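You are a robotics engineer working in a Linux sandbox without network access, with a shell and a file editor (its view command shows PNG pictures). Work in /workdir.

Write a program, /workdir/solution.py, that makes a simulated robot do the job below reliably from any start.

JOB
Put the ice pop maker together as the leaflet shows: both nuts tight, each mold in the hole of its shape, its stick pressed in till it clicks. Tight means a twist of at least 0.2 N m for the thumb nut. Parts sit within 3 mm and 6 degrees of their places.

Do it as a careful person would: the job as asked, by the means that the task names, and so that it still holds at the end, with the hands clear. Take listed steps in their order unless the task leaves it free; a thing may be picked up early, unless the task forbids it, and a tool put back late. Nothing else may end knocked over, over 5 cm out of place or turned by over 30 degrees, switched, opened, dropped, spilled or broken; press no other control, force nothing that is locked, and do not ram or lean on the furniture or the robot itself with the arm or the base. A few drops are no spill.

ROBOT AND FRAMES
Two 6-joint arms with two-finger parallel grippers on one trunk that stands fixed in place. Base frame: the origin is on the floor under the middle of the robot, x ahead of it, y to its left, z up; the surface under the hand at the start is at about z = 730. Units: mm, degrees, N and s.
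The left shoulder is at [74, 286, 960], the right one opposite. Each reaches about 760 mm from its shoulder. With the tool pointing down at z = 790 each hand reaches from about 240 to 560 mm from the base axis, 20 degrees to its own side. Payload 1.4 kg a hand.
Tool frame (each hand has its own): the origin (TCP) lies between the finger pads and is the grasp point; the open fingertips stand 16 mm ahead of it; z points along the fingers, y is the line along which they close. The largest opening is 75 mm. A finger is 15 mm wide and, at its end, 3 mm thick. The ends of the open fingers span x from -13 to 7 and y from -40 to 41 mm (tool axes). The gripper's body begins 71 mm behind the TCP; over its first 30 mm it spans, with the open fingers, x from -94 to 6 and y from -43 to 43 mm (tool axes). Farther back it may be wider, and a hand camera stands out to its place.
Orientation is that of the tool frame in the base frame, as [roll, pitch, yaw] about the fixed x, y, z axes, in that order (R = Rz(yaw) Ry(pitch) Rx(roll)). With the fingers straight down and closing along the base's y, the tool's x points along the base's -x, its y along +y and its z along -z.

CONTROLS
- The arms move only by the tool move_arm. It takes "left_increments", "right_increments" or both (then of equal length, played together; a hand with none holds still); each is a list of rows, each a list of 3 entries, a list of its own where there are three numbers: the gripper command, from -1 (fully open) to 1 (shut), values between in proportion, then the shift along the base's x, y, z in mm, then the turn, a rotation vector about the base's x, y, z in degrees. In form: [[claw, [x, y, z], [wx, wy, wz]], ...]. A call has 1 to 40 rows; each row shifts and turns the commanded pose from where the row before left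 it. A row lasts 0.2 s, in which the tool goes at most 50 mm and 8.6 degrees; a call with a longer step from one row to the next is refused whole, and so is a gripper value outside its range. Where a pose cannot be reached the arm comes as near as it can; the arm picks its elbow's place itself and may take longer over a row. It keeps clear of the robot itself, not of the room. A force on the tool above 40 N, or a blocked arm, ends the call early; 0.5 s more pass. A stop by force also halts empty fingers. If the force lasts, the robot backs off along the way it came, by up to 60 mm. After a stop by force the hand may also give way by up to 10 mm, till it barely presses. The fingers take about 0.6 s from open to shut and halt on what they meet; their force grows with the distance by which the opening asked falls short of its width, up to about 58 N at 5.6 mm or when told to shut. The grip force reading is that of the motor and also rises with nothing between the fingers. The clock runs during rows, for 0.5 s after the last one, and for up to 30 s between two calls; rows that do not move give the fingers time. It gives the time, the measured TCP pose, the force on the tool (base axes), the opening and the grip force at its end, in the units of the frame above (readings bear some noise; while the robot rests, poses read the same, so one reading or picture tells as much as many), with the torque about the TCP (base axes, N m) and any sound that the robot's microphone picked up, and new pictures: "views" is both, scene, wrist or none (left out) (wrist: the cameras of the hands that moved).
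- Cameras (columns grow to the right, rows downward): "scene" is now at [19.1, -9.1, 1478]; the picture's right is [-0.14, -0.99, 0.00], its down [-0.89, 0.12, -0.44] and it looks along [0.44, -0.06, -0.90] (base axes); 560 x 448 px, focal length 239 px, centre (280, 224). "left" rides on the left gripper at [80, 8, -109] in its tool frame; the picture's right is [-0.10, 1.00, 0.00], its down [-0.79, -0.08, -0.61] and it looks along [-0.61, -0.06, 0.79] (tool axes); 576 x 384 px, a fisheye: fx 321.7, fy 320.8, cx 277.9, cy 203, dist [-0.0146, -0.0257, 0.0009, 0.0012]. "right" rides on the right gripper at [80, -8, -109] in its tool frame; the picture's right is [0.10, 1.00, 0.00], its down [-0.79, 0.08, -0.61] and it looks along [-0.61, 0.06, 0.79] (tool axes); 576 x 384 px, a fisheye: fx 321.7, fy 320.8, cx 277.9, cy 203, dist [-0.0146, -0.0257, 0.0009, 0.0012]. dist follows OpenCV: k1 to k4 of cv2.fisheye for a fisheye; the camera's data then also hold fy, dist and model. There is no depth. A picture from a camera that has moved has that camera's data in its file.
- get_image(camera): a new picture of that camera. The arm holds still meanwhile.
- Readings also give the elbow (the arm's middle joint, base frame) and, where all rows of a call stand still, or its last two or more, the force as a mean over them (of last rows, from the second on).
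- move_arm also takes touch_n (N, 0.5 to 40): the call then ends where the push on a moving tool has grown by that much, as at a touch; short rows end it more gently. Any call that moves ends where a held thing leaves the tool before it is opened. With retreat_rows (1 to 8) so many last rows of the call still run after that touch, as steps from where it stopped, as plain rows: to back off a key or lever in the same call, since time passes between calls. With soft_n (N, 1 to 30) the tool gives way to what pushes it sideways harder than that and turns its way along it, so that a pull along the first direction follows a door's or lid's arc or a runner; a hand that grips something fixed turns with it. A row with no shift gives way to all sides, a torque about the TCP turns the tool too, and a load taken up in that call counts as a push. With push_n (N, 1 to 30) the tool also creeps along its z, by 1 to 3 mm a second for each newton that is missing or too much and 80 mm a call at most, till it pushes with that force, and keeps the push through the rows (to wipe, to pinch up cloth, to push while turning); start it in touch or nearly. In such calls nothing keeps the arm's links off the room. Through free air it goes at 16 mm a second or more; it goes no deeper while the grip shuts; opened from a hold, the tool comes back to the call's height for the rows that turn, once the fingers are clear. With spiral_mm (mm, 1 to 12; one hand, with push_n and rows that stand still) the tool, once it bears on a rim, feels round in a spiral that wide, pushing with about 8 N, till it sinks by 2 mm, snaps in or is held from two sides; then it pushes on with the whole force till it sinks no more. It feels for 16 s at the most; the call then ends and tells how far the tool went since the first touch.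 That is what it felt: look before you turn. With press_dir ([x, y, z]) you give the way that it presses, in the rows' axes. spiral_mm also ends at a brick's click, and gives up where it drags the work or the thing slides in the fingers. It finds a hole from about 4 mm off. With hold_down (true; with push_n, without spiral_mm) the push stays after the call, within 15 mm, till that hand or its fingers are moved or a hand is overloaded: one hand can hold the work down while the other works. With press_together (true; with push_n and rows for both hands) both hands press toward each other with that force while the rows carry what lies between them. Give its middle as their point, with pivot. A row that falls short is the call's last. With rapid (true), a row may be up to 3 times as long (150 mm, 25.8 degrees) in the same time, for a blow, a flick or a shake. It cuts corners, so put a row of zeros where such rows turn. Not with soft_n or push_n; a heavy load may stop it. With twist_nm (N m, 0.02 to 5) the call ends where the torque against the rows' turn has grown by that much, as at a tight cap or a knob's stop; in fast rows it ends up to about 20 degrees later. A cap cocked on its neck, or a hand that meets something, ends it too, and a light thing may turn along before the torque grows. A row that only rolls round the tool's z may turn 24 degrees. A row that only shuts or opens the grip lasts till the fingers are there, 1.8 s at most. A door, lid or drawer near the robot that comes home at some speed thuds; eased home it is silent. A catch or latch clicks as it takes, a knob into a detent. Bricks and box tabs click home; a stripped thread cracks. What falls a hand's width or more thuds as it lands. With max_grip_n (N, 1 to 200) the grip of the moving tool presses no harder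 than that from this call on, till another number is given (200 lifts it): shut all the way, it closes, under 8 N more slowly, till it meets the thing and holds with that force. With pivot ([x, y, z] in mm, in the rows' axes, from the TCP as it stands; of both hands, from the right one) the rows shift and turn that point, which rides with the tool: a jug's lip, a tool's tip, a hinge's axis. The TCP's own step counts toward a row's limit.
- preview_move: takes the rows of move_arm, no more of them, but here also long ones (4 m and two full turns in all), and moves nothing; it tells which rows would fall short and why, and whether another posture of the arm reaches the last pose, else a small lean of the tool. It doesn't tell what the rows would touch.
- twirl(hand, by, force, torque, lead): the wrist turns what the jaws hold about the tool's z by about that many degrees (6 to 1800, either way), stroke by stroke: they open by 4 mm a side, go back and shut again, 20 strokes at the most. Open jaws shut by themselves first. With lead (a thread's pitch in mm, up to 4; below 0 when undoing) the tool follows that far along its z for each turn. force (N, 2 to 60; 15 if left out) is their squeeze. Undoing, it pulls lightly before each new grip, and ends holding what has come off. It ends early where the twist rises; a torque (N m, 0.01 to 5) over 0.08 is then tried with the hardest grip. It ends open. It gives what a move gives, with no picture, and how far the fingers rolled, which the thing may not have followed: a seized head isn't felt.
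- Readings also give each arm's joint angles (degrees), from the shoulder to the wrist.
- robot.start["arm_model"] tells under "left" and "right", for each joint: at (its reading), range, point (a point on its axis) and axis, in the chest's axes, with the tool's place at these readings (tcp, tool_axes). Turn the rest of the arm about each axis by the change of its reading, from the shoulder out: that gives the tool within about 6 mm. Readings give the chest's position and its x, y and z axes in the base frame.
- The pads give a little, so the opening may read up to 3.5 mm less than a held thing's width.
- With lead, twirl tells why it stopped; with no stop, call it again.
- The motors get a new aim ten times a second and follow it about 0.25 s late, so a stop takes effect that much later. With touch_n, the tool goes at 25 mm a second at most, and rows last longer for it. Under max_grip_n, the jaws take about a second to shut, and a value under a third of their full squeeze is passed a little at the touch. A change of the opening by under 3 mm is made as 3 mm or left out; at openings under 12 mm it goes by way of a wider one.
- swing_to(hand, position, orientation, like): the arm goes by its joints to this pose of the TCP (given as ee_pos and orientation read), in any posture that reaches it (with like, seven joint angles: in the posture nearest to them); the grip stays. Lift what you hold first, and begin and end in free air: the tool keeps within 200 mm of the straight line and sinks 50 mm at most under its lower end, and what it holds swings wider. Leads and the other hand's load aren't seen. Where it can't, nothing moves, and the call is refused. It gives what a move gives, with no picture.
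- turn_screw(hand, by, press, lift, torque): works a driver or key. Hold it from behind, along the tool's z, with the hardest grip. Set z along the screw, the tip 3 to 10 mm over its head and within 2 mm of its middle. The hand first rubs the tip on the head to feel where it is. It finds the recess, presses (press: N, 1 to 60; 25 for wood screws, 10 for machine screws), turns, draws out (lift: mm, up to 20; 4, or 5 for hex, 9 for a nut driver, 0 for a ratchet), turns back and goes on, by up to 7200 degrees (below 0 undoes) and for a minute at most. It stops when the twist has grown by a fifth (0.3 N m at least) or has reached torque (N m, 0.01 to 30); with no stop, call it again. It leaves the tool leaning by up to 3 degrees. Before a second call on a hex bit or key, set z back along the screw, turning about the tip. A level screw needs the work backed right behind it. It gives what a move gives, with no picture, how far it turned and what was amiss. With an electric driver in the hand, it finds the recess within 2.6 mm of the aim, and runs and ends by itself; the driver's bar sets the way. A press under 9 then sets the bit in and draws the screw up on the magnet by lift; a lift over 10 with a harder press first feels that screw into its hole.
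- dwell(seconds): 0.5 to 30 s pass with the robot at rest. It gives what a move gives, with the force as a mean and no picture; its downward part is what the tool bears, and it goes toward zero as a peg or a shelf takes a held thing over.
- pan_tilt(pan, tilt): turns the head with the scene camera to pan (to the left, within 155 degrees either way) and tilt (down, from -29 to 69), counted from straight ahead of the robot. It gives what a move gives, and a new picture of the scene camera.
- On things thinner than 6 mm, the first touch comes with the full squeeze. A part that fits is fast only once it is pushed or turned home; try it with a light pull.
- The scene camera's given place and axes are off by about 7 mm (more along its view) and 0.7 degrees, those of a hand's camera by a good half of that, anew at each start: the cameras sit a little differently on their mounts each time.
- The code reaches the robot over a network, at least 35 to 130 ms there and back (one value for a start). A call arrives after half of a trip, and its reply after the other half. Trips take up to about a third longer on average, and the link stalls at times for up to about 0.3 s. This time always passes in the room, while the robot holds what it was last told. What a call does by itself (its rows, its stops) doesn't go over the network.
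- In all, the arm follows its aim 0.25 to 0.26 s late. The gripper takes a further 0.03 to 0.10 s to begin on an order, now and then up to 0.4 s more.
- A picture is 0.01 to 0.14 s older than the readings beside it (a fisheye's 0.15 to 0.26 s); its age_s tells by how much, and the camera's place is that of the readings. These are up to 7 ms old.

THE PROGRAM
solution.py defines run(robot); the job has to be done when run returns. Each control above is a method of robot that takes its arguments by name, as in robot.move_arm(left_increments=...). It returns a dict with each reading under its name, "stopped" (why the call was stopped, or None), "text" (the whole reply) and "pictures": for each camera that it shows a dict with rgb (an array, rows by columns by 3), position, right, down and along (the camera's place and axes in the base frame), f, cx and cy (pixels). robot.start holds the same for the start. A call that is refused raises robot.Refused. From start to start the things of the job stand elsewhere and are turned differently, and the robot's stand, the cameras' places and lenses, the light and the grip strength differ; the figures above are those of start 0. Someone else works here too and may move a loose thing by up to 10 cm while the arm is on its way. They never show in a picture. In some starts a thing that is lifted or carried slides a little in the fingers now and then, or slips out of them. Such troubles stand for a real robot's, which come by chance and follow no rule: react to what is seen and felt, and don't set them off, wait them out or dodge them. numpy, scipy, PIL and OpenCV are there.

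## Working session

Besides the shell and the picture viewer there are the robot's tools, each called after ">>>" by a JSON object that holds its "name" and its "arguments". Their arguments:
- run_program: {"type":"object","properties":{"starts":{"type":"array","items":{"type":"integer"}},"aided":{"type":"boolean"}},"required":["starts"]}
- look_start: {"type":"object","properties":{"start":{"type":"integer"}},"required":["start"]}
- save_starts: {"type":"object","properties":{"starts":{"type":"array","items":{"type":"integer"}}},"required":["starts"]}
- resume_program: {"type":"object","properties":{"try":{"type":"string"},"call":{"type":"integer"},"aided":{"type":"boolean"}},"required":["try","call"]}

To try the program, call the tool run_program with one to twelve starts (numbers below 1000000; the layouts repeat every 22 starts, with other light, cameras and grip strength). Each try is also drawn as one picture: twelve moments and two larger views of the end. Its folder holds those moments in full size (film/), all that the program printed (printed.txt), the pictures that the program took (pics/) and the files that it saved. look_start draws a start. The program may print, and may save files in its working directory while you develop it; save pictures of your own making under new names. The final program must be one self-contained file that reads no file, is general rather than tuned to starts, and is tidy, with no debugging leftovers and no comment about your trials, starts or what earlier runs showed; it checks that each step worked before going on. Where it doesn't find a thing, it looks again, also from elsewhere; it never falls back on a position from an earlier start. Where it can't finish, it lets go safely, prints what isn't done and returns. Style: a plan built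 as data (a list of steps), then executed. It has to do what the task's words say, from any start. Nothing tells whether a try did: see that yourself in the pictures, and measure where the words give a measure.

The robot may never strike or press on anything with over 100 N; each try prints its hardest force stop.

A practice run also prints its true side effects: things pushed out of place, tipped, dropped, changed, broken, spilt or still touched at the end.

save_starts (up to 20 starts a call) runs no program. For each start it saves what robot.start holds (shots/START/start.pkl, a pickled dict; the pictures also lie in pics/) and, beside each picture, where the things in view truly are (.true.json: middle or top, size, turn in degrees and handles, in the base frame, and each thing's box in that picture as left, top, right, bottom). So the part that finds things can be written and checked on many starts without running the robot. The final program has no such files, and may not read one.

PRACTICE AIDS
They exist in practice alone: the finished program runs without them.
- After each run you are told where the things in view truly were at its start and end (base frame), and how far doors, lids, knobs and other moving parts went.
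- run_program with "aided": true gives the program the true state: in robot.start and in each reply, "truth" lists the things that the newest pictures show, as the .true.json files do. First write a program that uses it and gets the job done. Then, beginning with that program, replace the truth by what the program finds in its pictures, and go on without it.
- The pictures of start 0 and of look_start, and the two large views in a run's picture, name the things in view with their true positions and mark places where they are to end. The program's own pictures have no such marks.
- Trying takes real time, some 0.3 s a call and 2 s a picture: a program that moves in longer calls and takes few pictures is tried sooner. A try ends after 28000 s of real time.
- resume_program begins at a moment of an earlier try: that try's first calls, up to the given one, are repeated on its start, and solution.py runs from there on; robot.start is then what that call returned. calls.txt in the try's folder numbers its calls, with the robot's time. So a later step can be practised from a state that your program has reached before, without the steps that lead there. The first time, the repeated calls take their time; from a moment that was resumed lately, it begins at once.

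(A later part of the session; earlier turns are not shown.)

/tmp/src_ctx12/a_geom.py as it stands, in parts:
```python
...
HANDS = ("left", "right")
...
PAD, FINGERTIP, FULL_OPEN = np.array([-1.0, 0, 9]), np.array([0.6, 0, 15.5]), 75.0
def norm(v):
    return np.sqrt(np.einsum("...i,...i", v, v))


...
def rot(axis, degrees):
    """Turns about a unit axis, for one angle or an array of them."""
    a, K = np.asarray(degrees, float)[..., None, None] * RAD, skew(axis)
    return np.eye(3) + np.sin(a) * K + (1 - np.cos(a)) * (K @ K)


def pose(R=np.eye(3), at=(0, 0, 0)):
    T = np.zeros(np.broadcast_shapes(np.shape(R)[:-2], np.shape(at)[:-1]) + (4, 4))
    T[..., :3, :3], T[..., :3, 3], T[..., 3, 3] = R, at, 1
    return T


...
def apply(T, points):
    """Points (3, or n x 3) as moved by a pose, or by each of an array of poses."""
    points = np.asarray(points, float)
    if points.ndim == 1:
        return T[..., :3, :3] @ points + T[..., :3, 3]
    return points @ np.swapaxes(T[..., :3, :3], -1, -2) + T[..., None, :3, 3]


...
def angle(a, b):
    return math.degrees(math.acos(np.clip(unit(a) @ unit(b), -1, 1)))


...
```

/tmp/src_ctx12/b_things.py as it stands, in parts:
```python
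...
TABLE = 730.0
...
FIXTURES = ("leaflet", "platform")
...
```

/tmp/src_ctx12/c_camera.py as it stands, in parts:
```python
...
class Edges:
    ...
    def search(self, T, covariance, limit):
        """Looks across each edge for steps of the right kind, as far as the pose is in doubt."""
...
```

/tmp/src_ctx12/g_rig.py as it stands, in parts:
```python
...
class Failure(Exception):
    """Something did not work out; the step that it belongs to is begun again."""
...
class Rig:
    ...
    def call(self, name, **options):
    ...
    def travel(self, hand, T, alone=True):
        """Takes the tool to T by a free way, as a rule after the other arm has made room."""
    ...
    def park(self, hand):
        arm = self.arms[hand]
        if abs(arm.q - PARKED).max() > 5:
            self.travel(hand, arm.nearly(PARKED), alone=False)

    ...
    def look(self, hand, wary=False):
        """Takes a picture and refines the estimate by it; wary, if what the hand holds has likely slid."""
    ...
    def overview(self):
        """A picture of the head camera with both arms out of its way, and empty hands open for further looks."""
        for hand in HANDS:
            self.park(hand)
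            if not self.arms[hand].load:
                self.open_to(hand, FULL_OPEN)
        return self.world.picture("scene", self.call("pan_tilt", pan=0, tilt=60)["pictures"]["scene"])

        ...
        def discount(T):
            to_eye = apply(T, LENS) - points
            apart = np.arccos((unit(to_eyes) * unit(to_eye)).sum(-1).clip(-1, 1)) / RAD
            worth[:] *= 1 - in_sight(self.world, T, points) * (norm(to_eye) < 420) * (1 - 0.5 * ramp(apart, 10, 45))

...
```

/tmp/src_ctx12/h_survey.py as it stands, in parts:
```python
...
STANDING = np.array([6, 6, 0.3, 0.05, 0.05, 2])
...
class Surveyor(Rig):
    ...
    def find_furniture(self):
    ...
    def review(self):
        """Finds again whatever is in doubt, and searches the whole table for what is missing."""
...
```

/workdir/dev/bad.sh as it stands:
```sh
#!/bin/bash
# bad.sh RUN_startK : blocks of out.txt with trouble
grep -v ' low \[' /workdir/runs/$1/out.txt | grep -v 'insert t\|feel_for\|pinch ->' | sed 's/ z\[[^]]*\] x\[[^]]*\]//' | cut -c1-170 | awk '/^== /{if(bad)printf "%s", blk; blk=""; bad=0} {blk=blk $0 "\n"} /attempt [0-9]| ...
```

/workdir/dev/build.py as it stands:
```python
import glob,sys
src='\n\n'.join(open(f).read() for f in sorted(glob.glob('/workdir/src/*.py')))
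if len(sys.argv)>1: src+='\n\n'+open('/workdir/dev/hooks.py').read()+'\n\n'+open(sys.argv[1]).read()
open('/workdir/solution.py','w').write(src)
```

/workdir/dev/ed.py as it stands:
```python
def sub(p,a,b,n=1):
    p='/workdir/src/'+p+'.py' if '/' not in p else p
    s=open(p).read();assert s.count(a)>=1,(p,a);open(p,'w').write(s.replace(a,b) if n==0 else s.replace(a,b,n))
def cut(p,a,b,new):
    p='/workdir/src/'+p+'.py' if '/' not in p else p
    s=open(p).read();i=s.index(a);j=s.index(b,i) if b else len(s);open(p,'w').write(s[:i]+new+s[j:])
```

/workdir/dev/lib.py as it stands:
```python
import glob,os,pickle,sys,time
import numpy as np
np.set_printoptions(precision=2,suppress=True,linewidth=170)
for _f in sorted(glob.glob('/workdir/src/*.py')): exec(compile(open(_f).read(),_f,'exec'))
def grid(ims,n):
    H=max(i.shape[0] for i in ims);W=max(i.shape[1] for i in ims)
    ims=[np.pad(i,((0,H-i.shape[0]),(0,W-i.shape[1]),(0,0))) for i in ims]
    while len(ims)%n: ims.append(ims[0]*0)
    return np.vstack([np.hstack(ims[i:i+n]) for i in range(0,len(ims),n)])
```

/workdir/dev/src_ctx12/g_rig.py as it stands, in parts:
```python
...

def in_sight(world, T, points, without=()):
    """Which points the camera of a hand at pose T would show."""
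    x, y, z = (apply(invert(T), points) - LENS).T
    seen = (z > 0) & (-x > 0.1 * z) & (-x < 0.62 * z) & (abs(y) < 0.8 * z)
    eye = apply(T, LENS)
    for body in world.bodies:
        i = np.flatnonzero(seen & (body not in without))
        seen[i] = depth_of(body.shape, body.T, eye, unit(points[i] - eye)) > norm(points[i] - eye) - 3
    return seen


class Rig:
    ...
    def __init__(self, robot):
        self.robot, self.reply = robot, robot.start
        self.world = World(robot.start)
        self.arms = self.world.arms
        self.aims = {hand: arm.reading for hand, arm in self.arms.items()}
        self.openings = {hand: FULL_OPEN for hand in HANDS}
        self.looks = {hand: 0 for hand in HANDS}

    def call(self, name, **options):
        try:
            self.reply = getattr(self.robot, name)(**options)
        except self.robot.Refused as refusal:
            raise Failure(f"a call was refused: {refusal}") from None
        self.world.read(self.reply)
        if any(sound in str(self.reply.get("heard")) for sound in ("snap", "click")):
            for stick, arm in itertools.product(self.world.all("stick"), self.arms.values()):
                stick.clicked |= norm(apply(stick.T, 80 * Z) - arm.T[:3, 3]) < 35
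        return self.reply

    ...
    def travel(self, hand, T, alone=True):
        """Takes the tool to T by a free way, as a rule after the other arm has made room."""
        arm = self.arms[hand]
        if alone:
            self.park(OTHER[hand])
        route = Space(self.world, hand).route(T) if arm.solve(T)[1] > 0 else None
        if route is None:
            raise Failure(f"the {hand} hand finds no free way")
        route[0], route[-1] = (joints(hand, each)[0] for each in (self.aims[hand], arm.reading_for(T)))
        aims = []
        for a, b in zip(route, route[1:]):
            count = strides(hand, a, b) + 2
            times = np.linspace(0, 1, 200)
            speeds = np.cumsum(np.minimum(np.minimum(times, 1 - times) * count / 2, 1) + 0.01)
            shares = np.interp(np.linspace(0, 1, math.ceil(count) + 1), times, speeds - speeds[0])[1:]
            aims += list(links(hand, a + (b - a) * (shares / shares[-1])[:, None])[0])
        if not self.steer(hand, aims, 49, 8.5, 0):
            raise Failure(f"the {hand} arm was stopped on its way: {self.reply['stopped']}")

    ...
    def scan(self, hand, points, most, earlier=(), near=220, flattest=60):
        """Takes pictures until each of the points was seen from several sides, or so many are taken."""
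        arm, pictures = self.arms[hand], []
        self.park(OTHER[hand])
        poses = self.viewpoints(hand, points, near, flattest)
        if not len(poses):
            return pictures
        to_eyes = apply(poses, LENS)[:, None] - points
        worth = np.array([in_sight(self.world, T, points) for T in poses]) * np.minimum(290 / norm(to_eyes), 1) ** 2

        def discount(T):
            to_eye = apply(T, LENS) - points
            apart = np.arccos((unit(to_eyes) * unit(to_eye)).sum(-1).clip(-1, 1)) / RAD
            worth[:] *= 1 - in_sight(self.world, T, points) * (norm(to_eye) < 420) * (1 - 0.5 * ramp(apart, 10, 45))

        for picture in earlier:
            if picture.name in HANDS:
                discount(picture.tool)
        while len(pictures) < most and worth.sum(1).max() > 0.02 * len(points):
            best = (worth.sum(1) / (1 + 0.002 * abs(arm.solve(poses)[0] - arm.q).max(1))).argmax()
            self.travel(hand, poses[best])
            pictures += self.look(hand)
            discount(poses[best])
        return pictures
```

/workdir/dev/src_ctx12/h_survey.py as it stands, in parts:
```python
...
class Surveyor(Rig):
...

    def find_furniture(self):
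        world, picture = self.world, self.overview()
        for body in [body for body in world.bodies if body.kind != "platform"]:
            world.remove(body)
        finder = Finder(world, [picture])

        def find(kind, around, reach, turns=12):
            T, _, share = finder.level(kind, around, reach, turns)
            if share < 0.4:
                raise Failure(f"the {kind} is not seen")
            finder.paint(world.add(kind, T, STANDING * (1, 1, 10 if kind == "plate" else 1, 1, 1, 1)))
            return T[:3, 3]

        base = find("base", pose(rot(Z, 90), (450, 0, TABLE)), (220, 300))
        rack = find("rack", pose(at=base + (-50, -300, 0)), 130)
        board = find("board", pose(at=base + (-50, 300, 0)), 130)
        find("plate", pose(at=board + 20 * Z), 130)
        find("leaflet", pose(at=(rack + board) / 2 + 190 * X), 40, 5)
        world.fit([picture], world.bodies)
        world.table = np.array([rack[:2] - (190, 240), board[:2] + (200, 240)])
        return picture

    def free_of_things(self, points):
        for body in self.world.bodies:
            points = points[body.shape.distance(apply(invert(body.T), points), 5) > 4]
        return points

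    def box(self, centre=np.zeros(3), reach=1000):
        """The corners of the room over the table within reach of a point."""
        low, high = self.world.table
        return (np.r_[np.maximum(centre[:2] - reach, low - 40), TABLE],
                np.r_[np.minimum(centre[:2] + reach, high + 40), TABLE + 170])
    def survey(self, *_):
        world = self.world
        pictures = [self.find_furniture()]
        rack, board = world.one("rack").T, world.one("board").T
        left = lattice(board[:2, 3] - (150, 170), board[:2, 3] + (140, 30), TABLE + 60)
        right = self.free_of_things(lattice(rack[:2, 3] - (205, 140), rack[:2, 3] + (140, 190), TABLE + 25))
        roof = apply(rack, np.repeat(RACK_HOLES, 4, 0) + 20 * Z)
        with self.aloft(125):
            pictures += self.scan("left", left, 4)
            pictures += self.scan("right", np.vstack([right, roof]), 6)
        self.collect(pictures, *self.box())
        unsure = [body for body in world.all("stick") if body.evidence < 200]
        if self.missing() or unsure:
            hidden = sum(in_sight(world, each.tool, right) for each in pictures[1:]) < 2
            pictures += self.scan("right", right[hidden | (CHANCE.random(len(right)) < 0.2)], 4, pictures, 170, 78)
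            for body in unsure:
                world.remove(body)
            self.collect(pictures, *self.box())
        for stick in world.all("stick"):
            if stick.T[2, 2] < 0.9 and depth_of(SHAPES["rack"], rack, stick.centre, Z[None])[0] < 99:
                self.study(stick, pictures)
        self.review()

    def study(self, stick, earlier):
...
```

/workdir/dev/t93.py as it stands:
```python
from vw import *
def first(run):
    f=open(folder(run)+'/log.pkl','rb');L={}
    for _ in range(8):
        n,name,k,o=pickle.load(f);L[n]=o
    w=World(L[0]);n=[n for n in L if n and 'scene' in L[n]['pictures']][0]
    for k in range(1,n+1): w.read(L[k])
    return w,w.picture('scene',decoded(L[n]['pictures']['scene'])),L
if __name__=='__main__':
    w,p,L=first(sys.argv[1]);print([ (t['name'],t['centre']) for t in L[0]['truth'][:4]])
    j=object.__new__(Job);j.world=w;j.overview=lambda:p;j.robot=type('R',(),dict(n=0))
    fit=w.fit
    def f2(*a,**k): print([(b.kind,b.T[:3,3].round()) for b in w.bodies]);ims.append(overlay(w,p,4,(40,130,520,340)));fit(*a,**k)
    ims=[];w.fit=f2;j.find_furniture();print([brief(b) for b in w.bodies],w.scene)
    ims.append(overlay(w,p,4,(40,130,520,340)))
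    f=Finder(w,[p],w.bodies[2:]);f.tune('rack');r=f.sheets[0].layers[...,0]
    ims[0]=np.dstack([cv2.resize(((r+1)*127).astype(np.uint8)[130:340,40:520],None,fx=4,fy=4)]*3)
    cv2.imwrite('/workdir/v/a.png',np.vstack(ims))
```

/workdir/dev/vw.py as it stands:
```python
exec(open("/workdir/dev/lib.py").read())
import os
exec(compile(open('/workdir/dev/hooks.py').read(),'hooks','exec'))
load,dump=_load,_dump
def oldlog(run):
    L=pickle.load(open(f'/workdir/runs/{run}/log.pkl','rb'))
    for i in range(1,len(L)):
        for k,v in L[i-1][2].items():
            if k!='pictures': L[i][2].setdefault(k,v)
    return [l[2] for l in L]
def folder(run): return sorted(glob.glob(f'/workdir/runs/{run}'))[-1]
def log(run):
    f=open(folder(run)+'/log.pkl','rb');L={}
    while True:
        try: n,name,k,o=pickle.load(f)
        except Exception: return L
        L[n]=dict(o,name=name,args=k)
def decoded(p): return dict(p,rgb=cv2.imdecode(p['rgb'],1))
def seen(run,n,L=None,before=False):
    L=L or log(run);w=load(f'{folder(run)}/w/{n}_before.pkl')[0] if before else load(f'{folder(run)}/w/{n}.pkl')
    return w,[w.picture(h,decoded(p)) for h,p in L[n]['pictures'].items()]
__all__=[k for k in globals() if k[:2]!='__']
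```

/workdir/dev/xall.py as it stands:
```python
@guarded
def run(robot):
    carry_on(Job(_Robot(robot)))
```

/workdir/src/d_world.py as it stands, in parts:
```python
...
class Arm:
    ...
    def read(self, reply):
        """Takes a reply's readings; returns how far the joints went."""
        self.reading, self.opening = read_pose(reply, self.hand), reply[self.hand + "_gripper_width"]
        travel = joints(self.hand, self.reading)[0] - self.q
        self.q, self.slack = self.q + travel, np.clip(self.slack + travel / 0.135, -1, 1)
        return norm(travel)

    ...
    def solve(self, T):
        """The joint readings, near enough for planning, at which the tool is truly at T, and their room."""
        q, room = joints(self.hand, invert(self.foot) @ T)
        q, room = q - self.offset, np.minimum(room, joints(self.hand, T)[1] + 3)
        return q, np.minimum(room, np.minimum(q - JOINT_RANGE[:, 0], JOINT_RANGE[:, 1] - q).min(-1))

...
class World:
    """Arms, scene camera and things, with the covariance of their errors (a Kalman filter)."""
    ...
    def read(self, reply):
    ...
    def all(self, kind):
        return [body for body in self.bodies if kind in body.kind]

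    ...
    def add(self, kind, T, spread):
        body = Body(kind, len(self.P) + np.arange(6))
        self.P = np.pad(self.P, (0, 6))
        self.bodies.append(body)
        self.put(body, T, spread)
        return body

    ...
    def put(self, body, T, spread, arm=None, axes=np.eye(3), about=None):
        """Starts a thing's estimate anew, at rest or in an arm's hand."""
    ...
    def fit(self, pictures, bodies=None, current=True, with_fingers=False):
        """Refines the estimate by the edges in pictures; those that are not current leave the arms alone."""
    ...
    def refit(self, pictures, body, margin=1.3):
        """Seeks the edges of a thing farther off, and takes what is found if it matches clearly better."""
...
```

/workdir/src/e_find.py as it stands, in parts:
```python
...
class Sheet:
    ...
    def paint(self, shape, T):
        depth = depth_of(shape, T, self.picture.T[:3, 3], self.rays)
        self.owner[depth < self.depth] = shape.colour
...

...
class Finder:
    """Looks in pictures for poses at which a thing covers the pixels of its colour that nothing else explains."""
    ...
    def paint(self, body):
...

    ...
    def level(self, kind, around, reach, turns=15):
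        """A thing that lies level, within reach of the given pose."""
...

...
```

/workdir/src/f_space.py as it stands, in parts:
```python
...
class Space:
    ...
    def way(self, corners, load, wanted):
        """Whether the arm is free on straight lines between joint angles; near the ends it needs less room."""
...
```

```bash
cd /workdir; cp -r src dev/src_ctx13; cd dev; cat > e1.py <<'EOF'
from ed import *
cut('h_survey','    def find_furniture(self):','    def free_of_things','''    def find_furniture(self):
        """Forgets all that was seen before, and finds the large things in a picture of the head camera."""
        for hand in HANDS:
            self.park(hand)
        self.forget()
        world, picture = self.world, self.overview()
        finder = Finder(world, [picture])

        def find(kind, around, reach, turns=12):
            T, _, share = finder.level(kind, around, reach, turns)
            if share < 0.4:
                raise Failure(f"the {kind} is not seen")
            spread = STANDING * (1, 1, 10 if kind == "plate" else 1, 1, 1, 1)
            body = world.add(kind, T, spread)
            if kind not in FIXTURES:
                world.fit([picture], [body], current=False)
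                world.refit([picture], body, 1.1)
                world.put(body, body.T, spread)
            finder.paint(body)
            return body.T[:3, 3]

        base = find("base", pose(rot(Z, 90), (450, 0, TABLE)), (220, 300))
        rack = find("rack", pose(at=base + (-50, -300, 0)), 130)
        board = find("board", pose(at=base + (-50, 300, 0)), 130)
        find("plate", pose(at=board + 20 * Z), 130)
        find("leaflet", pose(at=(rack + board) / 2 + 190 * X), 40, 5)
        world.fit([picture], world.bodies)
        world.table = np.array([rack[:2] - (190, 240), board[:2] + (200, 240)])
        return picture

''')
cut('g_rig','        self.robot, self.reply = robot, robot.start','    def call(','''        self.robot, self.reply = robot, robot.start
        self.forget()
        self.aims = {hand: arm.reading for hand, arm in self.arms.items()}
        self.openings = {hand: FULL_OPEN for hand in HANDS}

    def forget(self):
        self.world = World(self.reply)
        self.arms, self.looks = self.world.arms, {hand: 0 for hand in HANDS}

''')
EOF
PYTHONPATH=. python3 e1.py; python3 build.py /workdir/dev/xall.py
cat > t94.py <<'EOF'
from t93 import *
import sys,time
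for run in sys.argv[1:]:
    try: w,p,L=first(run)
    except Exception as e: print(run,'--',e);continue
    tr={t['name']:np.array(t['centre']) for t in L[0].get('truth',[]) if 'centre' in t}
    j=object.__new__(Job);j.world=w;j.overview=lambda:p;j.robot=type('R',(),dict(n=0));j.park=lambda h:0;j.forget=lambda:0
    t=time.process_time()
    try: j.find_furniture()
    except Failure as e: print(run,e);continue
    s=''
    for b in w.bodies[1:5]:
        d=min([c-b.centre for c in tr.values()] or [np.zeros(3)],key=lambda d:norm(d[:2]))
        s+=f' {b.kind} {b.support:.2f}/{b.evidence:.0f} {d[0]:.0f},{d[1]:.0f} |'
    print(run,s,f'{time.process_time()-t:.0f}s')
EOF
export OMP_NUM_THREADS=1 OPENBLAS_NUM_THREADS=1
R=$(ls ../runs | grep -E '^03[0-8]_' ); A=$(echo "$R" | awk 'NR%2'); B=$(echo "$R" | awk 'NR%2==0'); (python3 t94.py $A > /tmp/a.txt 2>&1 & python3 t94.py $B > /tmp/b.txt 2>&1; wait); sort /tmp/a.txt /tmp/b.txt
```

```text
030_start10 -- [Errno 2] No such file or directory: '/workdir/runs/030_start10/log.pkl'
030_start11 -- [Errno 2] No such file or directory: '/workdir/runs/030_start11/log.pkl'
030_start16 -- [Errno 2] No such file or directory: '/workdir/runs/030_start16/log.pkl'
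030_start20 -- [Errno 2] No such file or directory: '/workdir/runs/030_start20/log.pkl'
030_start7 -- [Errno 2] No such file or directory: '/workdir/runs/030_start7/log.pkl'
030_start8 -- [Errno 2] No such file or directory: '/workdir/runs/030_start8/log.pkl'
031_start16 -- 0
032_start0 -- [Errno 2] No such file or directory: '/workdir/runs/032_start0/log.pkl'
032_start25  base 0.86/85 -4,-3 | rack 0.74/153 -76,12 | board 0.75/74 0,63 | plate 0.91/137 -2,-4 | 2s
032_start36 -- [Errno 2] No such file or directory: '/workdir/runs/032_start36/log.pkl'
032_start38 -- [Errno 2] No such file or directory: '/workdir/runs/032_start38/log.pkl'
032_start4 -- [Errno 2] No such file or directory: '/workdir/runs/032_start4/log.pkl'
032_start6 -- [Errno 2] No such file or directory: '/workdir/runs/032_start6/log.pkl'
033_start0  base 0.90/100 -0,-10 | rack 0.75/182 97,-89 | board 0.90/87 1,55 | plate 0.91/166 3,-11 | 2s
033_start9  base 0.89/80 -8,-1 | rack 0.77/147 -62,-23 | board 0.89/71 -4,64 | plate 0.92/132 -4,-3 | 1s
034_start0  base 0.91/100 1,-10 | rack 0.75/182 96,-89 | board 0.89/87 2,55 | plate 0.91/166 4,-10 | 2s
034_start9  base 0.89/80 -8,-0 | rack 0.79/147 -61,-23 | board 0.89/70 -3,64 | plate 0.93/132 -5,-3 | 1s
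035_start31 -- [Errno 2] No such file or directory: '/workdir/runs/035_start31/log.pkl'
035_start34 -- [Errno 2] No such file or directory: '/workdir/runs/035_start34/log.pkl'
035_start35 -- [Errno 2] No such file or directory: '/workdir/runs/035_start35/log.pkl'
035_start43 -- [Errno 2] No such file or directory: '/workdir/runs/035_start43/log.pkl'
035_start45 -- [Errno 2] No such file or directory: '/workdir/runs/035_start45/log.pkl'
035_start47 -- [Errno 2] No such file or directory: '/workdir/runs/035_start47/log.pkl'
036_start37 -- [Errno 2] No such file or directory: '/workdir/runs/036_start37/log.pkl'
036_start39 -- [Errno 2] No such file or directory: '/workdir/runs/036_start39/log.pkl'
036_start41 -- [Errno 2] No such file or directory: '/workdir/runs/036_start41/log.pkl'
036_start56 -- [Errno 2] No such file or directory: '/workdir/runs/036_start56/log.pkl'
036_start67 -- [Errno 2] No such file or directory: '/workdir/runs/036_start67/log.pkl'
036_start69 -- [Errno 2] No such file or directory: '/workdir/runs/036_start69/log.pkl'
037_start41  base 0.88/99 -3,-6 | rack 0.76/187 -44,-43 | board 0.84/86 -1,60 | plate 0.84/161 -2,-6 | 1s
037_start67  base 0.92/87 1,2 | rack 0.77/159 -73,17 | board 0.66/106 4,67 | plate 0.91/143 0,-1 | 1s
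037_start69  base 0.91/89 -2,-9 | rack 0.79/161 -75,7 | board 0.79/77 1,58 | plate 0.92/144 0,-10 | 1s
038_start24  base 0.92/105 -4,-2 | rack 0.76/192 -76,14 | board 0.90/92 -0,62 | plate 0.92/176 1,-3 | 2s
038_start26  base 0.87/105 -4,6 | rack 0.80/198 95,-74 | board 0.67/107 -2,72 | plate 0.86/172 -4,5 | 2s
038_start27  base 0.89/108 -5,-2 | rack 0.75/202 -77,89 | board 0.77/92 -3,64 | plate 0.85/175 -3,-2 | 1s
038_start28  base 0.92/104 1,-13 | rack 0.76/187 -73,77 | board 0.87/89 2,53 | plate 0.93/168 -1,-15 | 1s
038_start29  base 0.89/114 -2,-8 | rack 0.75/196 -75,81 | board 0.79/102 2,57 | plate 0.94/197 2,-8 | 2s
038_start30  base 0.93/109 5,3 | rack 0.80/208 -1,-37 | board 0.67/125 5,69 | plate 0.83/170 2,1 | 2s
038_start32  base 0.92/106 1,-7 | rack 0.77/193 -73,7 | board 0.65/128 3,59 | plate 0.90/173 -1,-10 | 1s
038_start33  base 0.87/109 1,-3 | rack 0.81/210 -24,-28 | board 0.68/124 2,63 | plate 0.82/173 0,-5 | 1s
038_start40  base 0.91/109 0,-9 | rack 0.79/204 -117,20 | board 0.65/128 2,56 | plate 0.86/174 0,-12 | 2s
038_start42  base 0.93/121 1,2 | rack 0.79/179 67,-23 | board 0.75/60 45,67 | plate 0.96/208 5,2 | 1s
```

```bash
cd /workdir/dev; cat > e1.py <<'EOF'
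from ed import *
sub('g_rig','''def in_sight(''','''class NoWay(Failure):
    """An arm has stayed where it was, for want of a free way."""


def in_sight(''')
sub('g_rig','raise Failure(f"the {hand} hand finds no free way")','raise NoWay(f"the {hand} hand finds no free way")')
cut('g_rig','        while len(pictures) < most and',None,'''        for _ in range(most + 2):
            if len(pictures) == most or worth.sum(1).max() < 0.02 * len(points):
                break
            best = (worth.sum(1) / (1 + 0.002 * abs(arm.solve(poses)[0] - arm.q).max(1))).argmax()
            worth[best] = 0
            with contextlib.suppress(NoWay):
                self.travel(hand, poses[best])
                pictures += self.look(hand)
                discount(poses[best])
        return pictures
''')
sub('n_job','''                self.review()
                return''','''                if self.done:
                    self.review()
                return''')
EOF
PYTHONPATH=. python3 e1.py; ./bad.sh 038_start27 | head -120
```

```text
== [205] t=452.4 cpu=61 screw left nut #0
  [205] pinch nut at [ 240. -369.  746.] right w25 z11 t19 c2.2 askew exit [ 0.  0. 25.]
  [0] way_out (1, array([ 0.,  0., 25.]))
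  [217] take -> sup 0.80/20 off plan [ 1.4 -0.6 -1.3 -1.9 -3.7 -1.1]
  [217] put_down nut [442.  60. 825.] [0. 0. 1.]
  [218] stopped: stopped in row 6 (right hand): the held thing left the tool; the commanded pose is now the measured one
screw left nut, attempt 1: the nut has slipped out of the right hand
  [220] find_again nut [ 247.4 -372.8  750. ] sup 0.80/20
  [230] adopt -> nut [ 267.3 -342.1  751.8] sup 0.77/84 bore 0.0
== [230] t=511.5 cpu=82 screw left nut #1
  [230] pinch nut at [ 267. -342.  752.] right w18 z9 t24 c6.5 askew exit [  0. -21.  59.]
  [0] way_out (12, array([ -7., -28.,  59.]))
  [256] take -> sup 0.66/18 off plan [ 1.8  0.2  2.7  0.2 -3.4 -1.5]
  [256] hand_over [395. 122. 953.]
  [258] pinch nut at [399. 122. 961.] left w25 z11 t44 c3.2 exit None
  [270] hand_over -> sup 0.83/23 off plan [-0.2  0.3  0.8  0.1  2.6 -0. ]
screw left nut, attempt 2: the nut does not go in
== [347] t=762.5 cpu=125 screw left nut #2
  [347] put_down nut [335. 366. 737.] [0. 0. 1.]
  [355] put_down -> nut [336.8 366.3 747.7] sup 0.56/45
  [355] pinch nut at [337. 366. 748.] left w25 z11 t2 c0.2 exit [ 0.  0. 25.]
screw left nut, attempt 3: the nut lies the other way up
== [357] t=785.3 cpu=132 screw left nut #3
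  [357] pinch nut at [334. 366. 750.] left w25 z7 t13 c1.7 exit [ 0.  0. 25.]
  [0] way_out (1, array([ 0.,  0., 25.]))
  [369] take -> sup 0.65/34 off plan [ 1.3  0.4  1.3  0.8 -3.1  0.2]
  [369] hand_over [443. -34. 922.]
  [371] pinch nut at [446. -31. 921.] right w18 z9 t68 c6.0 exit None
  [383] hand_over -> sup 0.62/16 off plan [ 1.1 -0.7  0.   0.1  0.5 -1.4]
screw left nut, attempt 4: no way is found to bring the nut to its place
== [383] t=839.4 cpu=144 screw left nut #4
screw left nut, attempt 5: no way is found to bring the nut to its place
== [383] t=839.4 cpu=144 screw left nut #5
screw left nut, attempt 6: no way is found to bring the nut to its place
  [383] lay_aside nut [445.8 -33.9 918.6] sup 0.62/16
  [383] put_down nut [437. -75. 837.] [ 0.8 -0.6  0. ]
  [391] put_down -> nut [444.1 -78.5 839.7] sup 0.86/32
== [391] t=856.8 cpu=148 screw left nut #6
  [391] pinch nut at [444. -78. 840.] right w25 z7 t20 c2.7 exit [ 0.  0. 25.]
  [0] way_out (1, array([ 0.,  0., 25.]))
  [400] take -> sup 0.73/29 off plan [-2.2 -0.4  1.   0.1  0.7 -0.4]
  [400] hand_over [326.  79. 955.]
  [402] pinch nut at [332.  78. 959.] left w25 z11 t66 c2.8 exit None
  [414] hand_over -> sup 0.91/24 off plan [-1.4 -0.9 -1.5 -0.1 -0.4  0.1]
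screw left nut, attempt 7: the nut does not go in
== [497] t=1083.8 cpu=168 screw left nut #7
  [544] insert -> [ 9.4 -2.5  0.7]
screw left nut, attempt 8: the nut is not where it was
  [548] find_again nut [442.3 101.2 839.2] sup 0.00/48
  [565] adopt -> nut [435.1 144.2 744.2] sup 0.72/67 bore 4.2
== [565] t=1228.5 cpu=176 screw left nut #8
screw left nut, attempt 9: no way is found to bring the nut to its place
== [565] t=1228.5 cpu=200 screw left nut #9
screw left nut, attempt 10: no way is found to bring the nut to its place
== [565] t=1228.5 cpu=224 screw left nut #10
screw left nut, attempt 11: no way is found to bring the nut to its place
== [565] t=1228.5 cpu=246 screw left nut #11
screw left nut, attempt 12: no way is found to bring the nut to its place
```

```bash
cd /workdir/runs; for r in 035_* 036_* 037_* 038_*; do [ -f $r/out.txt ] && grep -E "attempt [0-9]+:|recovering" $r/out.txt | sed -E "s/, attempt [0-9]+//; s/ (left|right|far|near) / /" | sort | uniq -c | awk -v r=$r '{$1=$1; print r, $0}'; done | cut -c1-130; echo; for r in 03[5-8]_*; do grep -E "pinch nut|pinch -> opening|insert t|insert ->|does not go in|take ->" $r/out.txt | awk -v r=$r '/pinch nut/{n=1;printf "%s %s %s %s %s %s |", r,$(NF-9),$(NF-8),$(NF-7),$(NF-6),$(NF-5)} /pinch ->/{if(n)printf " op %s\n",$NF;n=0}' >/dev/null; done
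```

```text
035_start31 1 plug square stick: the right hand does not get to the square stick
035_start34 1 place flat mold: the right hand does not get to the flat mold
035_start34 1 place flat mold: the square mold is not where it was
035_start34 1 place square mold: the right hand does not get to the square mold
035_start34 1 place square mold: the square mold has slipped out of the right hand
035_start34 1 place square mold: the square mold is not where it was
035_start45 1 While recovering: the arm was stopped on its way: None
035_start45 2 place square mold: the right hand does not get to the square mold
035_start45 7 place stand: the right hand does not get to the stand
035_start45 3 place stand: the stand is caught on its way out
035_start45 1 place stand: the stand is not where it was
035_start45 1 screw nut: the nut does not go in
035_start47 1 screw nut: the nut has moved
037_start41 2 plug square stick: the square stick has moved
037_start69 1 plug flat stick: the right hand does not get to the flat stick
038_start24 1 place stand: the stand does not sit in its place
038_start26 5 plug flat stick: the right hand does not get to the flat stick
038_start27 7 screw nut: no way is found to bring the nut to its place
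038_start27 2 screw nut: the nut does not go in
038_start27 1 screw nut: the nut has slipped out of the right hand
038_start27 1 screw nut: the nut is not where it was
038_start27 1 screw nut: the nut lies the other way up
038_start28 1 screw nut: the nut had to be pushed into the open
038_start30 1 screw nut: the nut is not between the fingers
038_start32 1 place stand: the right hand finds no free way
038_start32 1 plug square stick: the flat stick is not where it was
038_start33 1 survey: the hand finds no free way
038_start33 11 survey: the leaflet is not seen
038_start40 3 plug flat stick: the flat stick does not click
038_start40 3 plug round stick: the left hand does not get to the round stick
038_start42 3 place stand: the stand does not go in
038_start42 1 place stand: the stand does not sit in its place
grep: 036_start37/out.txt: No such file or directory
grep: 036_start39/out.txt: No such file or directory
grep: 036_start41/out.txt: No such file or directory
grep: 036_start56/out.txt: No such file or directory
grep: 036_start67/out.txt: No such file or directory
grep: 036_start69/out.txt: No such file or directory
```

```bash
cd /workdir/runs; python3 - <<'EOF'
import re,glob
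for r in sorted(glob.glob('03[0-8]_*')):
    try: t=open(r+'/out.txt').read()
    except: continue
    for blk in t.split('== ')[1:]:
        h=blk.split('\n')[0]
        if 'screw' not in h: continue
        s=''
        for l in blk.split('\n')[1:]:
            m=re.search(r'pinch nut at \[.*?\] (\w)\w+ (w\d+ z\d+ t\d+) c\S+( askew)?',l)
            if m: s+=f' P{m[1]} {m[2]}{"A" if m[3] else ""}'
            m=re.search(r'pinch -> opening (\S+)',l)
            if m: s+=f' o{m[1]}'
            m=re.search(r'\[(\d+)\] insert (t\d+)',l)
            if m: s+=f' INS {m[2]}';n0=int(m[1])
            m=re.search(r'\[(\d+)\] insert -> (.*)',l)
            if m: s+=f' {int(m[1])-n0}c {m[2]}'
            if 'put_down nut' in l: s+=' PD'
            m=re.search(r'attempt \d+: (.*)',l)
            if m: s+=' !! '+m[1][:30]
        if 'INS' in s or '!!' in s: print(r[:3]+r[9:],s)
EOF
```

```text
03010  Pr w25 z11 t2 o26.0 INS t2 18c [ 1.6 -0.4  0.1]
03010  Pr w25 z14 t16 o26.2 PD Pl w25 z14 t3 o26.0 INS t2 6c [ 0.8 -0.   0.1]
03011  Pr w25 z11 t20 o25.9 INS t1 9c [0.9 0.  0.1]
03011  Pr w25 z11 t29 o25.9 PD Pl w25 z11 t0 o25.9 INS t0 12c [ 0.8 -0.1  0.2]
03016  Pr w25 z11 t1 o25.4 INS t2 8c [0.3 2.2 0.2]
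03016  Pr w25 z11 t3 o25.7 INS t1 30c [ 1.9 -1.1  0.1]
03020  Pr w25 z11 t3 o25.8 INS t2 5c [ 0.6 -1.4  0.3]
03020  Pr w25 z11 t4 o26.1 INS t3 14c [ 1.3 -0.8  0.3]
0307  Pr w25 z11 t4 o25.4 INS t4 7c [ 2.1 -1.9  0.2]
0307  Pr w25 z11 t4 o25.4 INS t4 8c [ 1.3 -0.5  0.6]
0308  Pr w25 z11 t3 o26.0 INS t3 7c [ 0.6 -1.1  0.1]
0308  Pr w25 z14 t16 o25.7 PD Pl w25 z11 t3 o26.0 INS t4 7c [0.5 2.6 0.4]
0320  Pr w25 z11 t1 o25.8 INS t3 39c [ 1.7 -2.   0.2]
0320  Pr w25 z14 t3A o25.6 PD Pl w25 z11 t1 !! the nut has moved
0320  Pr w25 z11 t26 !! the nut has moved
0320  Pl w25 z11 t2 o26.0 INS t1 7c [1.7 1.4 0.3]
03225  Pr w25 z11 t19 o25.5 INS t2 9c [ 5.4 -0.3  0.2]
03225  Pr w25 z14 t45 !! the nut has moved
03225  Pr w25 z14 t54A !! the nut has moved
03225  Pr w25 z14 t45 !! the nut has moved
03225  !! the nut has moved
03225  Pr w25 z14 t45 !! the nut has moved
03225  !! the nut has moved
03225  Pr w25 z14 t43 !! the nut has moved
03225  Pr w25 z14 t54A !! the nut lies the other way up
03225  Pr w25 z14 t59A !! the nut has moved
03225  !! the nut has moved
03225  Pr w25 z11 t30A !! the nut has moved
03225  Pr w25 z14 t55A !! the nut has moved
03236  Pr w25 z11 t1 !! the right hand does not get to
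03236  Pr w25 z11 t2 o25.9 INS t1 7c [ 1.4 -0.4  0.6]
03236  Pr w25 z14 t4 o25.9 PD Pl w25 z14 t3 o25.3 INS t2 28c [1.4 0.  0.3]
03238  Pr w25 z11 t1 o25.7 INS t2 8c [0.7 0.1 0.2]
03238  Pr w25 z11 t3 o26.1 INS t2 6c [0.8 1.3 0.4]
0324  Pr w25 z11 t25 o25.5 INS t0 6c [ 0.2 -1.4  0.6]
0324  Pr w25 z14 t43 !! the nut has moved
0324  Pr w25 z11 t14 o25.5 PD Pl w25 z14 t1 o26.0 INS t0 15c [ 1.  -0.4  0.5]
0326  Pr w25 z11 t3 o25.4 INS t1 8c [0.7 3.2 0. ]
0326  Pr w25 z14 t12A o26.0 PD Pl w25 z14 t3 o25.9 INS t2 6c [0.6 0.1 0.5]
03531  Pr w25 z11 t22 o25.8 INS t2 21c [ 1.3 -0.3  0.3]
03531  Pl w25 z11 t44A o25.8 PD Pl w25 z11 t0 o25.5 INS t0 9c [0.7 3.1 0.6]
03534  Pr w25 z11 t1 o26.2 INS t0 21c [ 1.9 -1.1  0.3]
03534  Pr w25 z14 t3 o26.2 INS t1 6c [ 1.6 -0.9  0.2]
03535  Pr w25 z11 t4 o25.4 INS t4 8c [ 0.4 -0.3  0.2]
03535  Pr w25 z11 t2 o25.7 PD Pl w25 z11 t2 o25.9 INS t2 9c [2.  0.9 0.2]
03543  Pr w25 z11 t1 o26.0 INS t2 6c [0.4 1.5 0.2]
03543  Pr w18 z9 t27A o18.5 Pl w25 z11 t57 o26.0 INS t1 13c [2.4 0.6 0.1]
03545  Pr w25 z11 t3 o25.9 INS t3 !! the nut does not go in
03545  INS t4 23c [ 2.2 -0.6  0.4]
03545  Pr w25 z14 t23 o25.9 PD Pl w25 z14 t3 o25.9 INS t3 39c [0.9 0.4 0.2]
03547  Pr w25 z11 t21 o25.8 INS t1 37c [ 2.1 -1.8  0.5]
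03547  Pr w25 z14 t43 o25.8 PD Pl w25 z14 t1 !! the nut has moved
03547  Pl w25 z14 t42 o25.5 PD Pl w25 z14 t1 o26.0 INS t1 8c [ 0.8 -0.7  0.1]
03741  Pr w25 z11 t3 o25.9 INS t3 12c [ 2.6 -1.   0.4]
03741  Pr w25 z11 t24 o25.9 PD Pr w25 z11 t2 o25.9 PD Pr w25 z14 t17 o25.9 PD Pl w25 z11 t1 o25.2 INS t1 7c [0.5 1.  0.2]
03767  Pr w25 z11 t1 o25.8 INS t1 14c [ 2.6 -0.3  0.4]
03767  Pr w25 z11 t13 o26.2 PD Pl w25 z11 t0 o25.8 INS t2 10c [0.8 0.8 0.1]
03769  Pr w25 z14 t22 o25.8 INS t2 10c [ 0.5 -1.3  0.1]
03769  Pr w25 z14 t44 o25.8 PD Pl w25 z11 t0 o25.8 INS t0 9c [0.3 1.8 0.3]
03824  Pr w25 z11 t2 o25.5 INS t2 20c [ 1.4 -1.7  0.2]
03824  Pr w25 z11 t27A o25.5 PD Pl w25 z14 t3 o25.8 INS t2 67c [ 0.5 -1.5  0.3]
03826  Pr w25 z14 t23 o25.7 INS t1 6c [0.9 2.  0.4]
03826  Pr w25 z14 t13 o26.3 PD Pl w25 z11 t2 o26.0 INS t2 6c [0.8 2.  0.3]
03827  Pr w25 z11 t22A o27.2 INS t4 10c [0.9 0.3 0.2]
03827  Pr w25 z11 t19A o27.9 PD !! the nut has slipped out of the
03827  Pr w18 z9 t24A o18.5 Pl w25 z11 t44 o26.6 INS t2 !! the nut does not go in
03827  PD Pl w25 z11 t2 !! the nut lies the other way up
03827  Pl w25 z7 t13 o26.5 Pr w18 z9 t68 o18.7 !! no way is found to bring the n
03827  !! no way is found to bring the n
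03827  !! no way is found to bring the n PD
03827  Pr w25 z7 t20 o26.3 Pl w25 z11 t66 o25.6 INS t1 !! the nut does not go in
03827  INS t2 47c [ 9.4 -2.5  0.7] !! the nut is not where it was
03827  !! no way is found to bring the n
03827  !! no way is found to bring the n
03827  !! no way is found to bring the n
03827  !! no way is found to bring the n
03828  Pr w25 z11 t2 o25.8 INS t2 18c [ 0.7 -0.9  0.2]
03828  !! the nut had to be pushed into 
03828  Pr w25 z14 t27 o26.0 PD Pl w25 z11 t1 o25.3 INS t1 9c [0.7 0.1 0.4]
03829  Pr w25 z11 t2 o26.0 INS t2 44c [ 1.9 -0.1  0. ]
03829  Pr w25 z11 t3 o25.5 INS t2 7c [0.2 2.4 0.2]
03830  Pr w25 z11 t3 o25.5 INS t3 83c [ 4.3 -0.7  0.6]
03830  Pr w25 z14 t16 o26.1 PD Pl w25 z14 t3 !! the nut is not between the fin
03830  Pl w25 z11 t2 o25.2 INS t2 5c [0.7 0.4 0.3]
03832  Pr w25 z11 t2 o25.2 INS t4 7c [ 1.  -1.8  0.2]
03832  Pr w25 z14 t17 o25.6 PD Pl w25 z11 t3 o25.2 INS t1 5c [0.7 2.5 0.4]
03840  Pr w25 z11 t1 o25.7 INS t3 7c [ 0.8 -0.3  0.2]
03840  Pr w25 z11 t4 o25.7 PD Pl w25 z11 t2 o25.4 INS t1 24c [ 1.7 -0.4  0.5]
03842  Pr w25 z11 t1 o25.9 INS t2 53c [ 2.2 -1.   0.9]
03842  Pr w25 z11 t2 o25.9 INS t2 5c [1.4 0.1 0.4]
```

```bash
cd /workdir/dev; cat tr.py; cat calls.py; cat > t95.py <<'EOF'
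from vw import *
import re
for run in sys.argv[1:]:
    L=log(run);t=open(folder(run)+'/out.txt').read()
    for blk in t.split('== ')[1:]:
        if 'screw' not in blk.split('\n')[0]: continue
        m=re.search(r'\[(\d+)\] insert t\d+(.*?)(\[(\d+)\] insert ->|$)',blk,re.S)
        if not m: continue
        a=int(m[1]);b=int(m[4]) if m[4] else a+80
        print(run,a,b)
        for n in range(a+1,b+1):
            if not os.path.exists(f'{folder(run)}/w/{n}.pkl'): continue
            w=load(f'{folder(run)}/w/{n}.pkl');nut=[x for x in w.all('nut') if x.arm]
            if not nut: continue
            nut=nut[0];st=min(w.all('stand'),key=lambda s:norm(s.centre-nut.centre))
            tr=L[n].get('truth',[])
            tn=min([x for x in tr if 'nut' in x['name']],key=lambda x:norm(x['centre']-nut.centre),default=None)
            ts=min([x for x in tr if 'stand' in x['name']],key=lambda x:norm(x['centre']-st.centre),default=None)
            if not tn or not ts: continue
            stud=apply(st.T,88*Z)
            e=nut.centre-stud;tt=np.array(tn['centre'])-ts['centre']
            R=nut.arm.T[:3,:3];d=(tt-(nut.centre-st.centre))*(1,1,0)
            print('  ',n,'est',e.round(1),'true-c',tt.round(1),'err tool xy',(R.T@d)[:2].round(1),'lean',round(angle(nut.T[:3,2],Z),1),f'{nut.support:.2f}/{nut.evidence:.0f} st {st.support:.2f}/{st.evidence:.0f}',ts.get('turn'))
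EOF
python3 build.py /workdir/dev/xall.py; python3 t95.py 038_start30 038_start24 038_start42 038_start29 038_start27 038_start40; python3 - <<'EOF'
from vw import *
L=log('038_start30')
print([t for t in L[0]['truth'] if 'nut' in t['name'] or 'stand' in t['name']][:3])
EOF
```

```text
# tr.py RUN a-b pattern : truth at calls (only changes)
from vw import *
import re
L=log(sys.argv[1]);a,b=map(int,(sys.argv[2].split('-')*2)[:2]);last=set()
for n in L:
    if a<=n<=b and L[n].get('truth') and L[n]['pictures']:
        s=[f"{t['name']} {[int(v) for v in t['centre']]} y{t['yaw']:.0f} t{t.get('tilt')}" for t in L[n]['truth'] if re.search(sys.argv[3],t['name'])]
        new=[x for x in s if x not in last];last|=set(s)
        if new: print(n,'; '.join(new))
# calls.py RUN a-b : brief of calls
from vw import *
L=log(sys.argv[1]);a,b=map(int,(sys.argv[2].split('-')*2)[:2])
for n in L:
    if a<=n<=b:
        o=L[n];k=o['args']
        for h in HANDS:
            r=k.get(h+'_increments')
            if r: print(n,h[0],len(r),'c%.2f'%r[-1][0],'d',np.sum([x[1] for x in r],0).round(1),'w',np.sum([x[2] for x in r],0).round(1),'->',o[h+'_ee_pos'],'F',o[h+'_wrist_force'],'op',o[h+'_gripper_width'],'P' if o['pictures'] else '',o.get('heard') or '',(o.get('stopped') or '')[:30])
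038_start30 188 271
   190 est [ 1.2 -1.4 26.7] true-c [ 1. -1. 71.] err tool xy [-0.5  0. ] lean 0.7 0.71/32 st 0.00/0 None
   205 est [-1.8  1.1 16.9] true-c [-2.  2. 61.] err tool xy [-0.8 -0.4] lean 0.8 0.69/30 st 0.00/0 None
   223 est [ 1.1 -0.1 19.7] true-c [ 0.  0. 64.] err tool xy [-1.   0.8] lean 0.6 0.66/31 st 0.00/0 None
   241 est [ 0.   1.3 17.2] true-c [-1.  2. 61.] err tool xy [-1.3  0.3] lean 0.7 0.67/32 st 0.00/0 None
   257 est [-2.4  1.1 16.9] true-c [-3.  1. 61.] err tool xy [-0.5  0.7] lean 1.2 0.73/32 st 0.00/0 None
038_start30 400 405
   402 est [ 2.2 -0.7 26.9] true-c [ 2. -1. 70.] err tool xy [0.4 0.2] lean 0.7 0.60/29 st 0.00/0 None
038_start24 185 205
   187 est [-1.9 -1.8 22.2] true-c [-1.  0. 65.] err tool xy [-1.  -1.9] lean 0.3 0.65/30 st 0.00/0 None
   200 est [-1.8  1.2 18. ] true-c [-1.  1. 62.] err tool xy [ 0.6 -0.6] lean 0.2 0.62/30 st 0.00/0 None
038_start24 306 373
   308 est [-1.7  0.1 25. ] true-c [-1. -2. 70.] err tool xy [ 1.6 -1.3] lean 1.6 0.62/36 st 0.00/0 None
   323 est [-0.   0.9 20.6] true-c [ 0.  0. 65.] err tool xy [ 0.7 -0.3] lean 2.4 0.62/35 st 0.00/0 None
   337 est [ 1.   1.5 19.4] true-c [ 1.  0. 64.] err tool xy [ 1.3 -0.4] lean 0.9 0.63/34 st 0.00/0 None
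   350 est [ 0.3  1.3 19.6] true-c [ 0.  1. 64.] err tool xy [0.1 0.1] lean 1.4 0.61/35 st 0.00/0 None
   366 est [-0.2  1.9 16.9] true-c [ 0.  0. 62.] err tool xy [ 1.6 -0.7] lean 0.6 0.68/34 st 0.00/0 None
038_start42 475 528
   477 est [ 4.4  0.2 20.9] true-c [ 4.  1. 64.] err tool xy [-0.8 -0.1] lean 2.1 0.66/30 st 0.00/0 None
   492 est [ 1.1  0.5 17.9] true-c [ 1.  1. 62.] err tool xy [-0.3 -0.2] lean 0.7 0.65/30 st 0.00/0 None
   507 est [ 1.2  0.8 18.3] true-c [ 1.  1. 63.] err tool xy [-0.2  0. ] lean 1.2 0.71/31 st 0.00/0 None
   519 est [ 0.2  1.2 18.1] true-c [ 0.  1. 63.] err tool xy [0.2 0.1] lean 1.5 0.61/32 st 0.00/0 None
038_start42 601 606
   603 est [-0.3  0.  25.2] true-c [ 0.  1. 69.] err tool xy [-0.1 -0.6] lean 1.2 0.60/33 st 0.00/0 None
038_start29 174 218
   176 est [ 4.   3.5 25.9] true-c [ 4.  5. 68.] err tool xy [-1.2 -0.8] lean 0.3 0.76/33 st 0.63/5 None
   194 est [ 0.2  2.4 18.3] true-c [ 1.  2. 61.] err tool xy [ 0.8 -0.7] lean 2.7 0.76/34 st 0.00/0 None
   208 est [ 0.4  1.8 17.7] true-c [ 0.  1. 61.] err tool xy [0.7 0.5] lean 1.1 0.75/37 st 0.87/4 None
038_start29 297 304
   299 est [ 0.7  0.6 21.7] true-c [ 1.  0. 64.] err tool xy [0.6 0. ] lean 1.3 0.76/29 st 0.00/0 None
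038_start27 137 147
   140 est [-1.6 -1.4 24.4] true-c [-1.  0. 68.] err tool xy [-0.8 -1.2] lean 0.3 0.58/36 st 0.00/0 None
038_start27 270 350
   272 est [ 1.9  3.8 24.4] true-c [ 1.  2. 68.] err tool xy [2.2 0.6] lean 0.4 0.54/33 st 0.43/4 None
   284 est [-0.9  0.7 16.9] true-c [-1.  0. 59.] err tool xy [ 1. -0.] lean 9.6 0.73/34 st 0.00/0 None
   296 est [-1.1 -0.9 17.6] true-c [-1. -1. 59.] err tool xy [ 0.4 -0.2] lean 1.4 0.72/32 st 0.00/0 None
   310 est [ 0.1 -0.2 18.4] true-c [ 0.  1. 60.] err tool xy [-0.9  0.3] lean 0.8 0.75/34 st 0.00/0 None
   324 est [-0.4  0.7 18.7] true-c [ 0.  2. 59.] err tool xy [-1.  -0.3] lean 0.1 0.77/34 st 0.00/0 None
   336 est [ 0.3  1.2 16.7] true-c [-1.  2. 57.] err tool xy [-0.4  1.3] lean 0.3 0.78/34 st 0.00/0 None
   349 est [-101.8  262.2  -58.8] true-c [-103.  264.  -19.] err tool xy [-0.9  1.7] lean 0.3 0.66/32 st 0.00/0 None
038_start27 414 494
   416 est [-1.6  0.8 21.8] true-c [-3.  0. 65.] err tool xy [-0.1  1.3] lean 1.6 0.80/30 st 0.00/0 None
038_start27 497 544
038_start40 138 145
   141 est [-0.   0.8 26.1] true-c [ 0.  2. 70.] err tool xy [-0.8 -0.8] lean 2.1 0.69/32 st 0.00/0 None
038_start40 233 257
   235 est [-1.5 -1.  24.2] true-c [-1. -2. 69.] err tool xy [ 0.8 -0.8] lean 1.0 0.61/28 st 0.00/0 None
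   247 est [-0.  -1.  17.9] true-c [ 0.  0. 62.] err tool xy [-1.1 -0.1] lean 0.7 0.61/29 st 0.00/0 None
[{'name': 'end stand', 'centre': [440.0, -350.0, 782.0], 'size': [12.0, 56.0, 88.0], 'yaw': -90.0, 'tilt': 0, 'foot_top_z': [738.0, 826.0]}, {'name': 'end stand', 'centre': [535.0, -350.0, 782.0], 'size': [12.0, 56.0, 88.0], 'yaw': -90.0, 'tilt': 0, 'foot_top_z': [738.0, 826.0]}, {'name': 'thumb nut', 'centre': [353.0, -359.0, 747.0], 'size': [27.0, 27.0, 19.0], 'yaw': -146.0, 'tilt': 0, 'foot_top_z': [738.0, 757.0]}]
```

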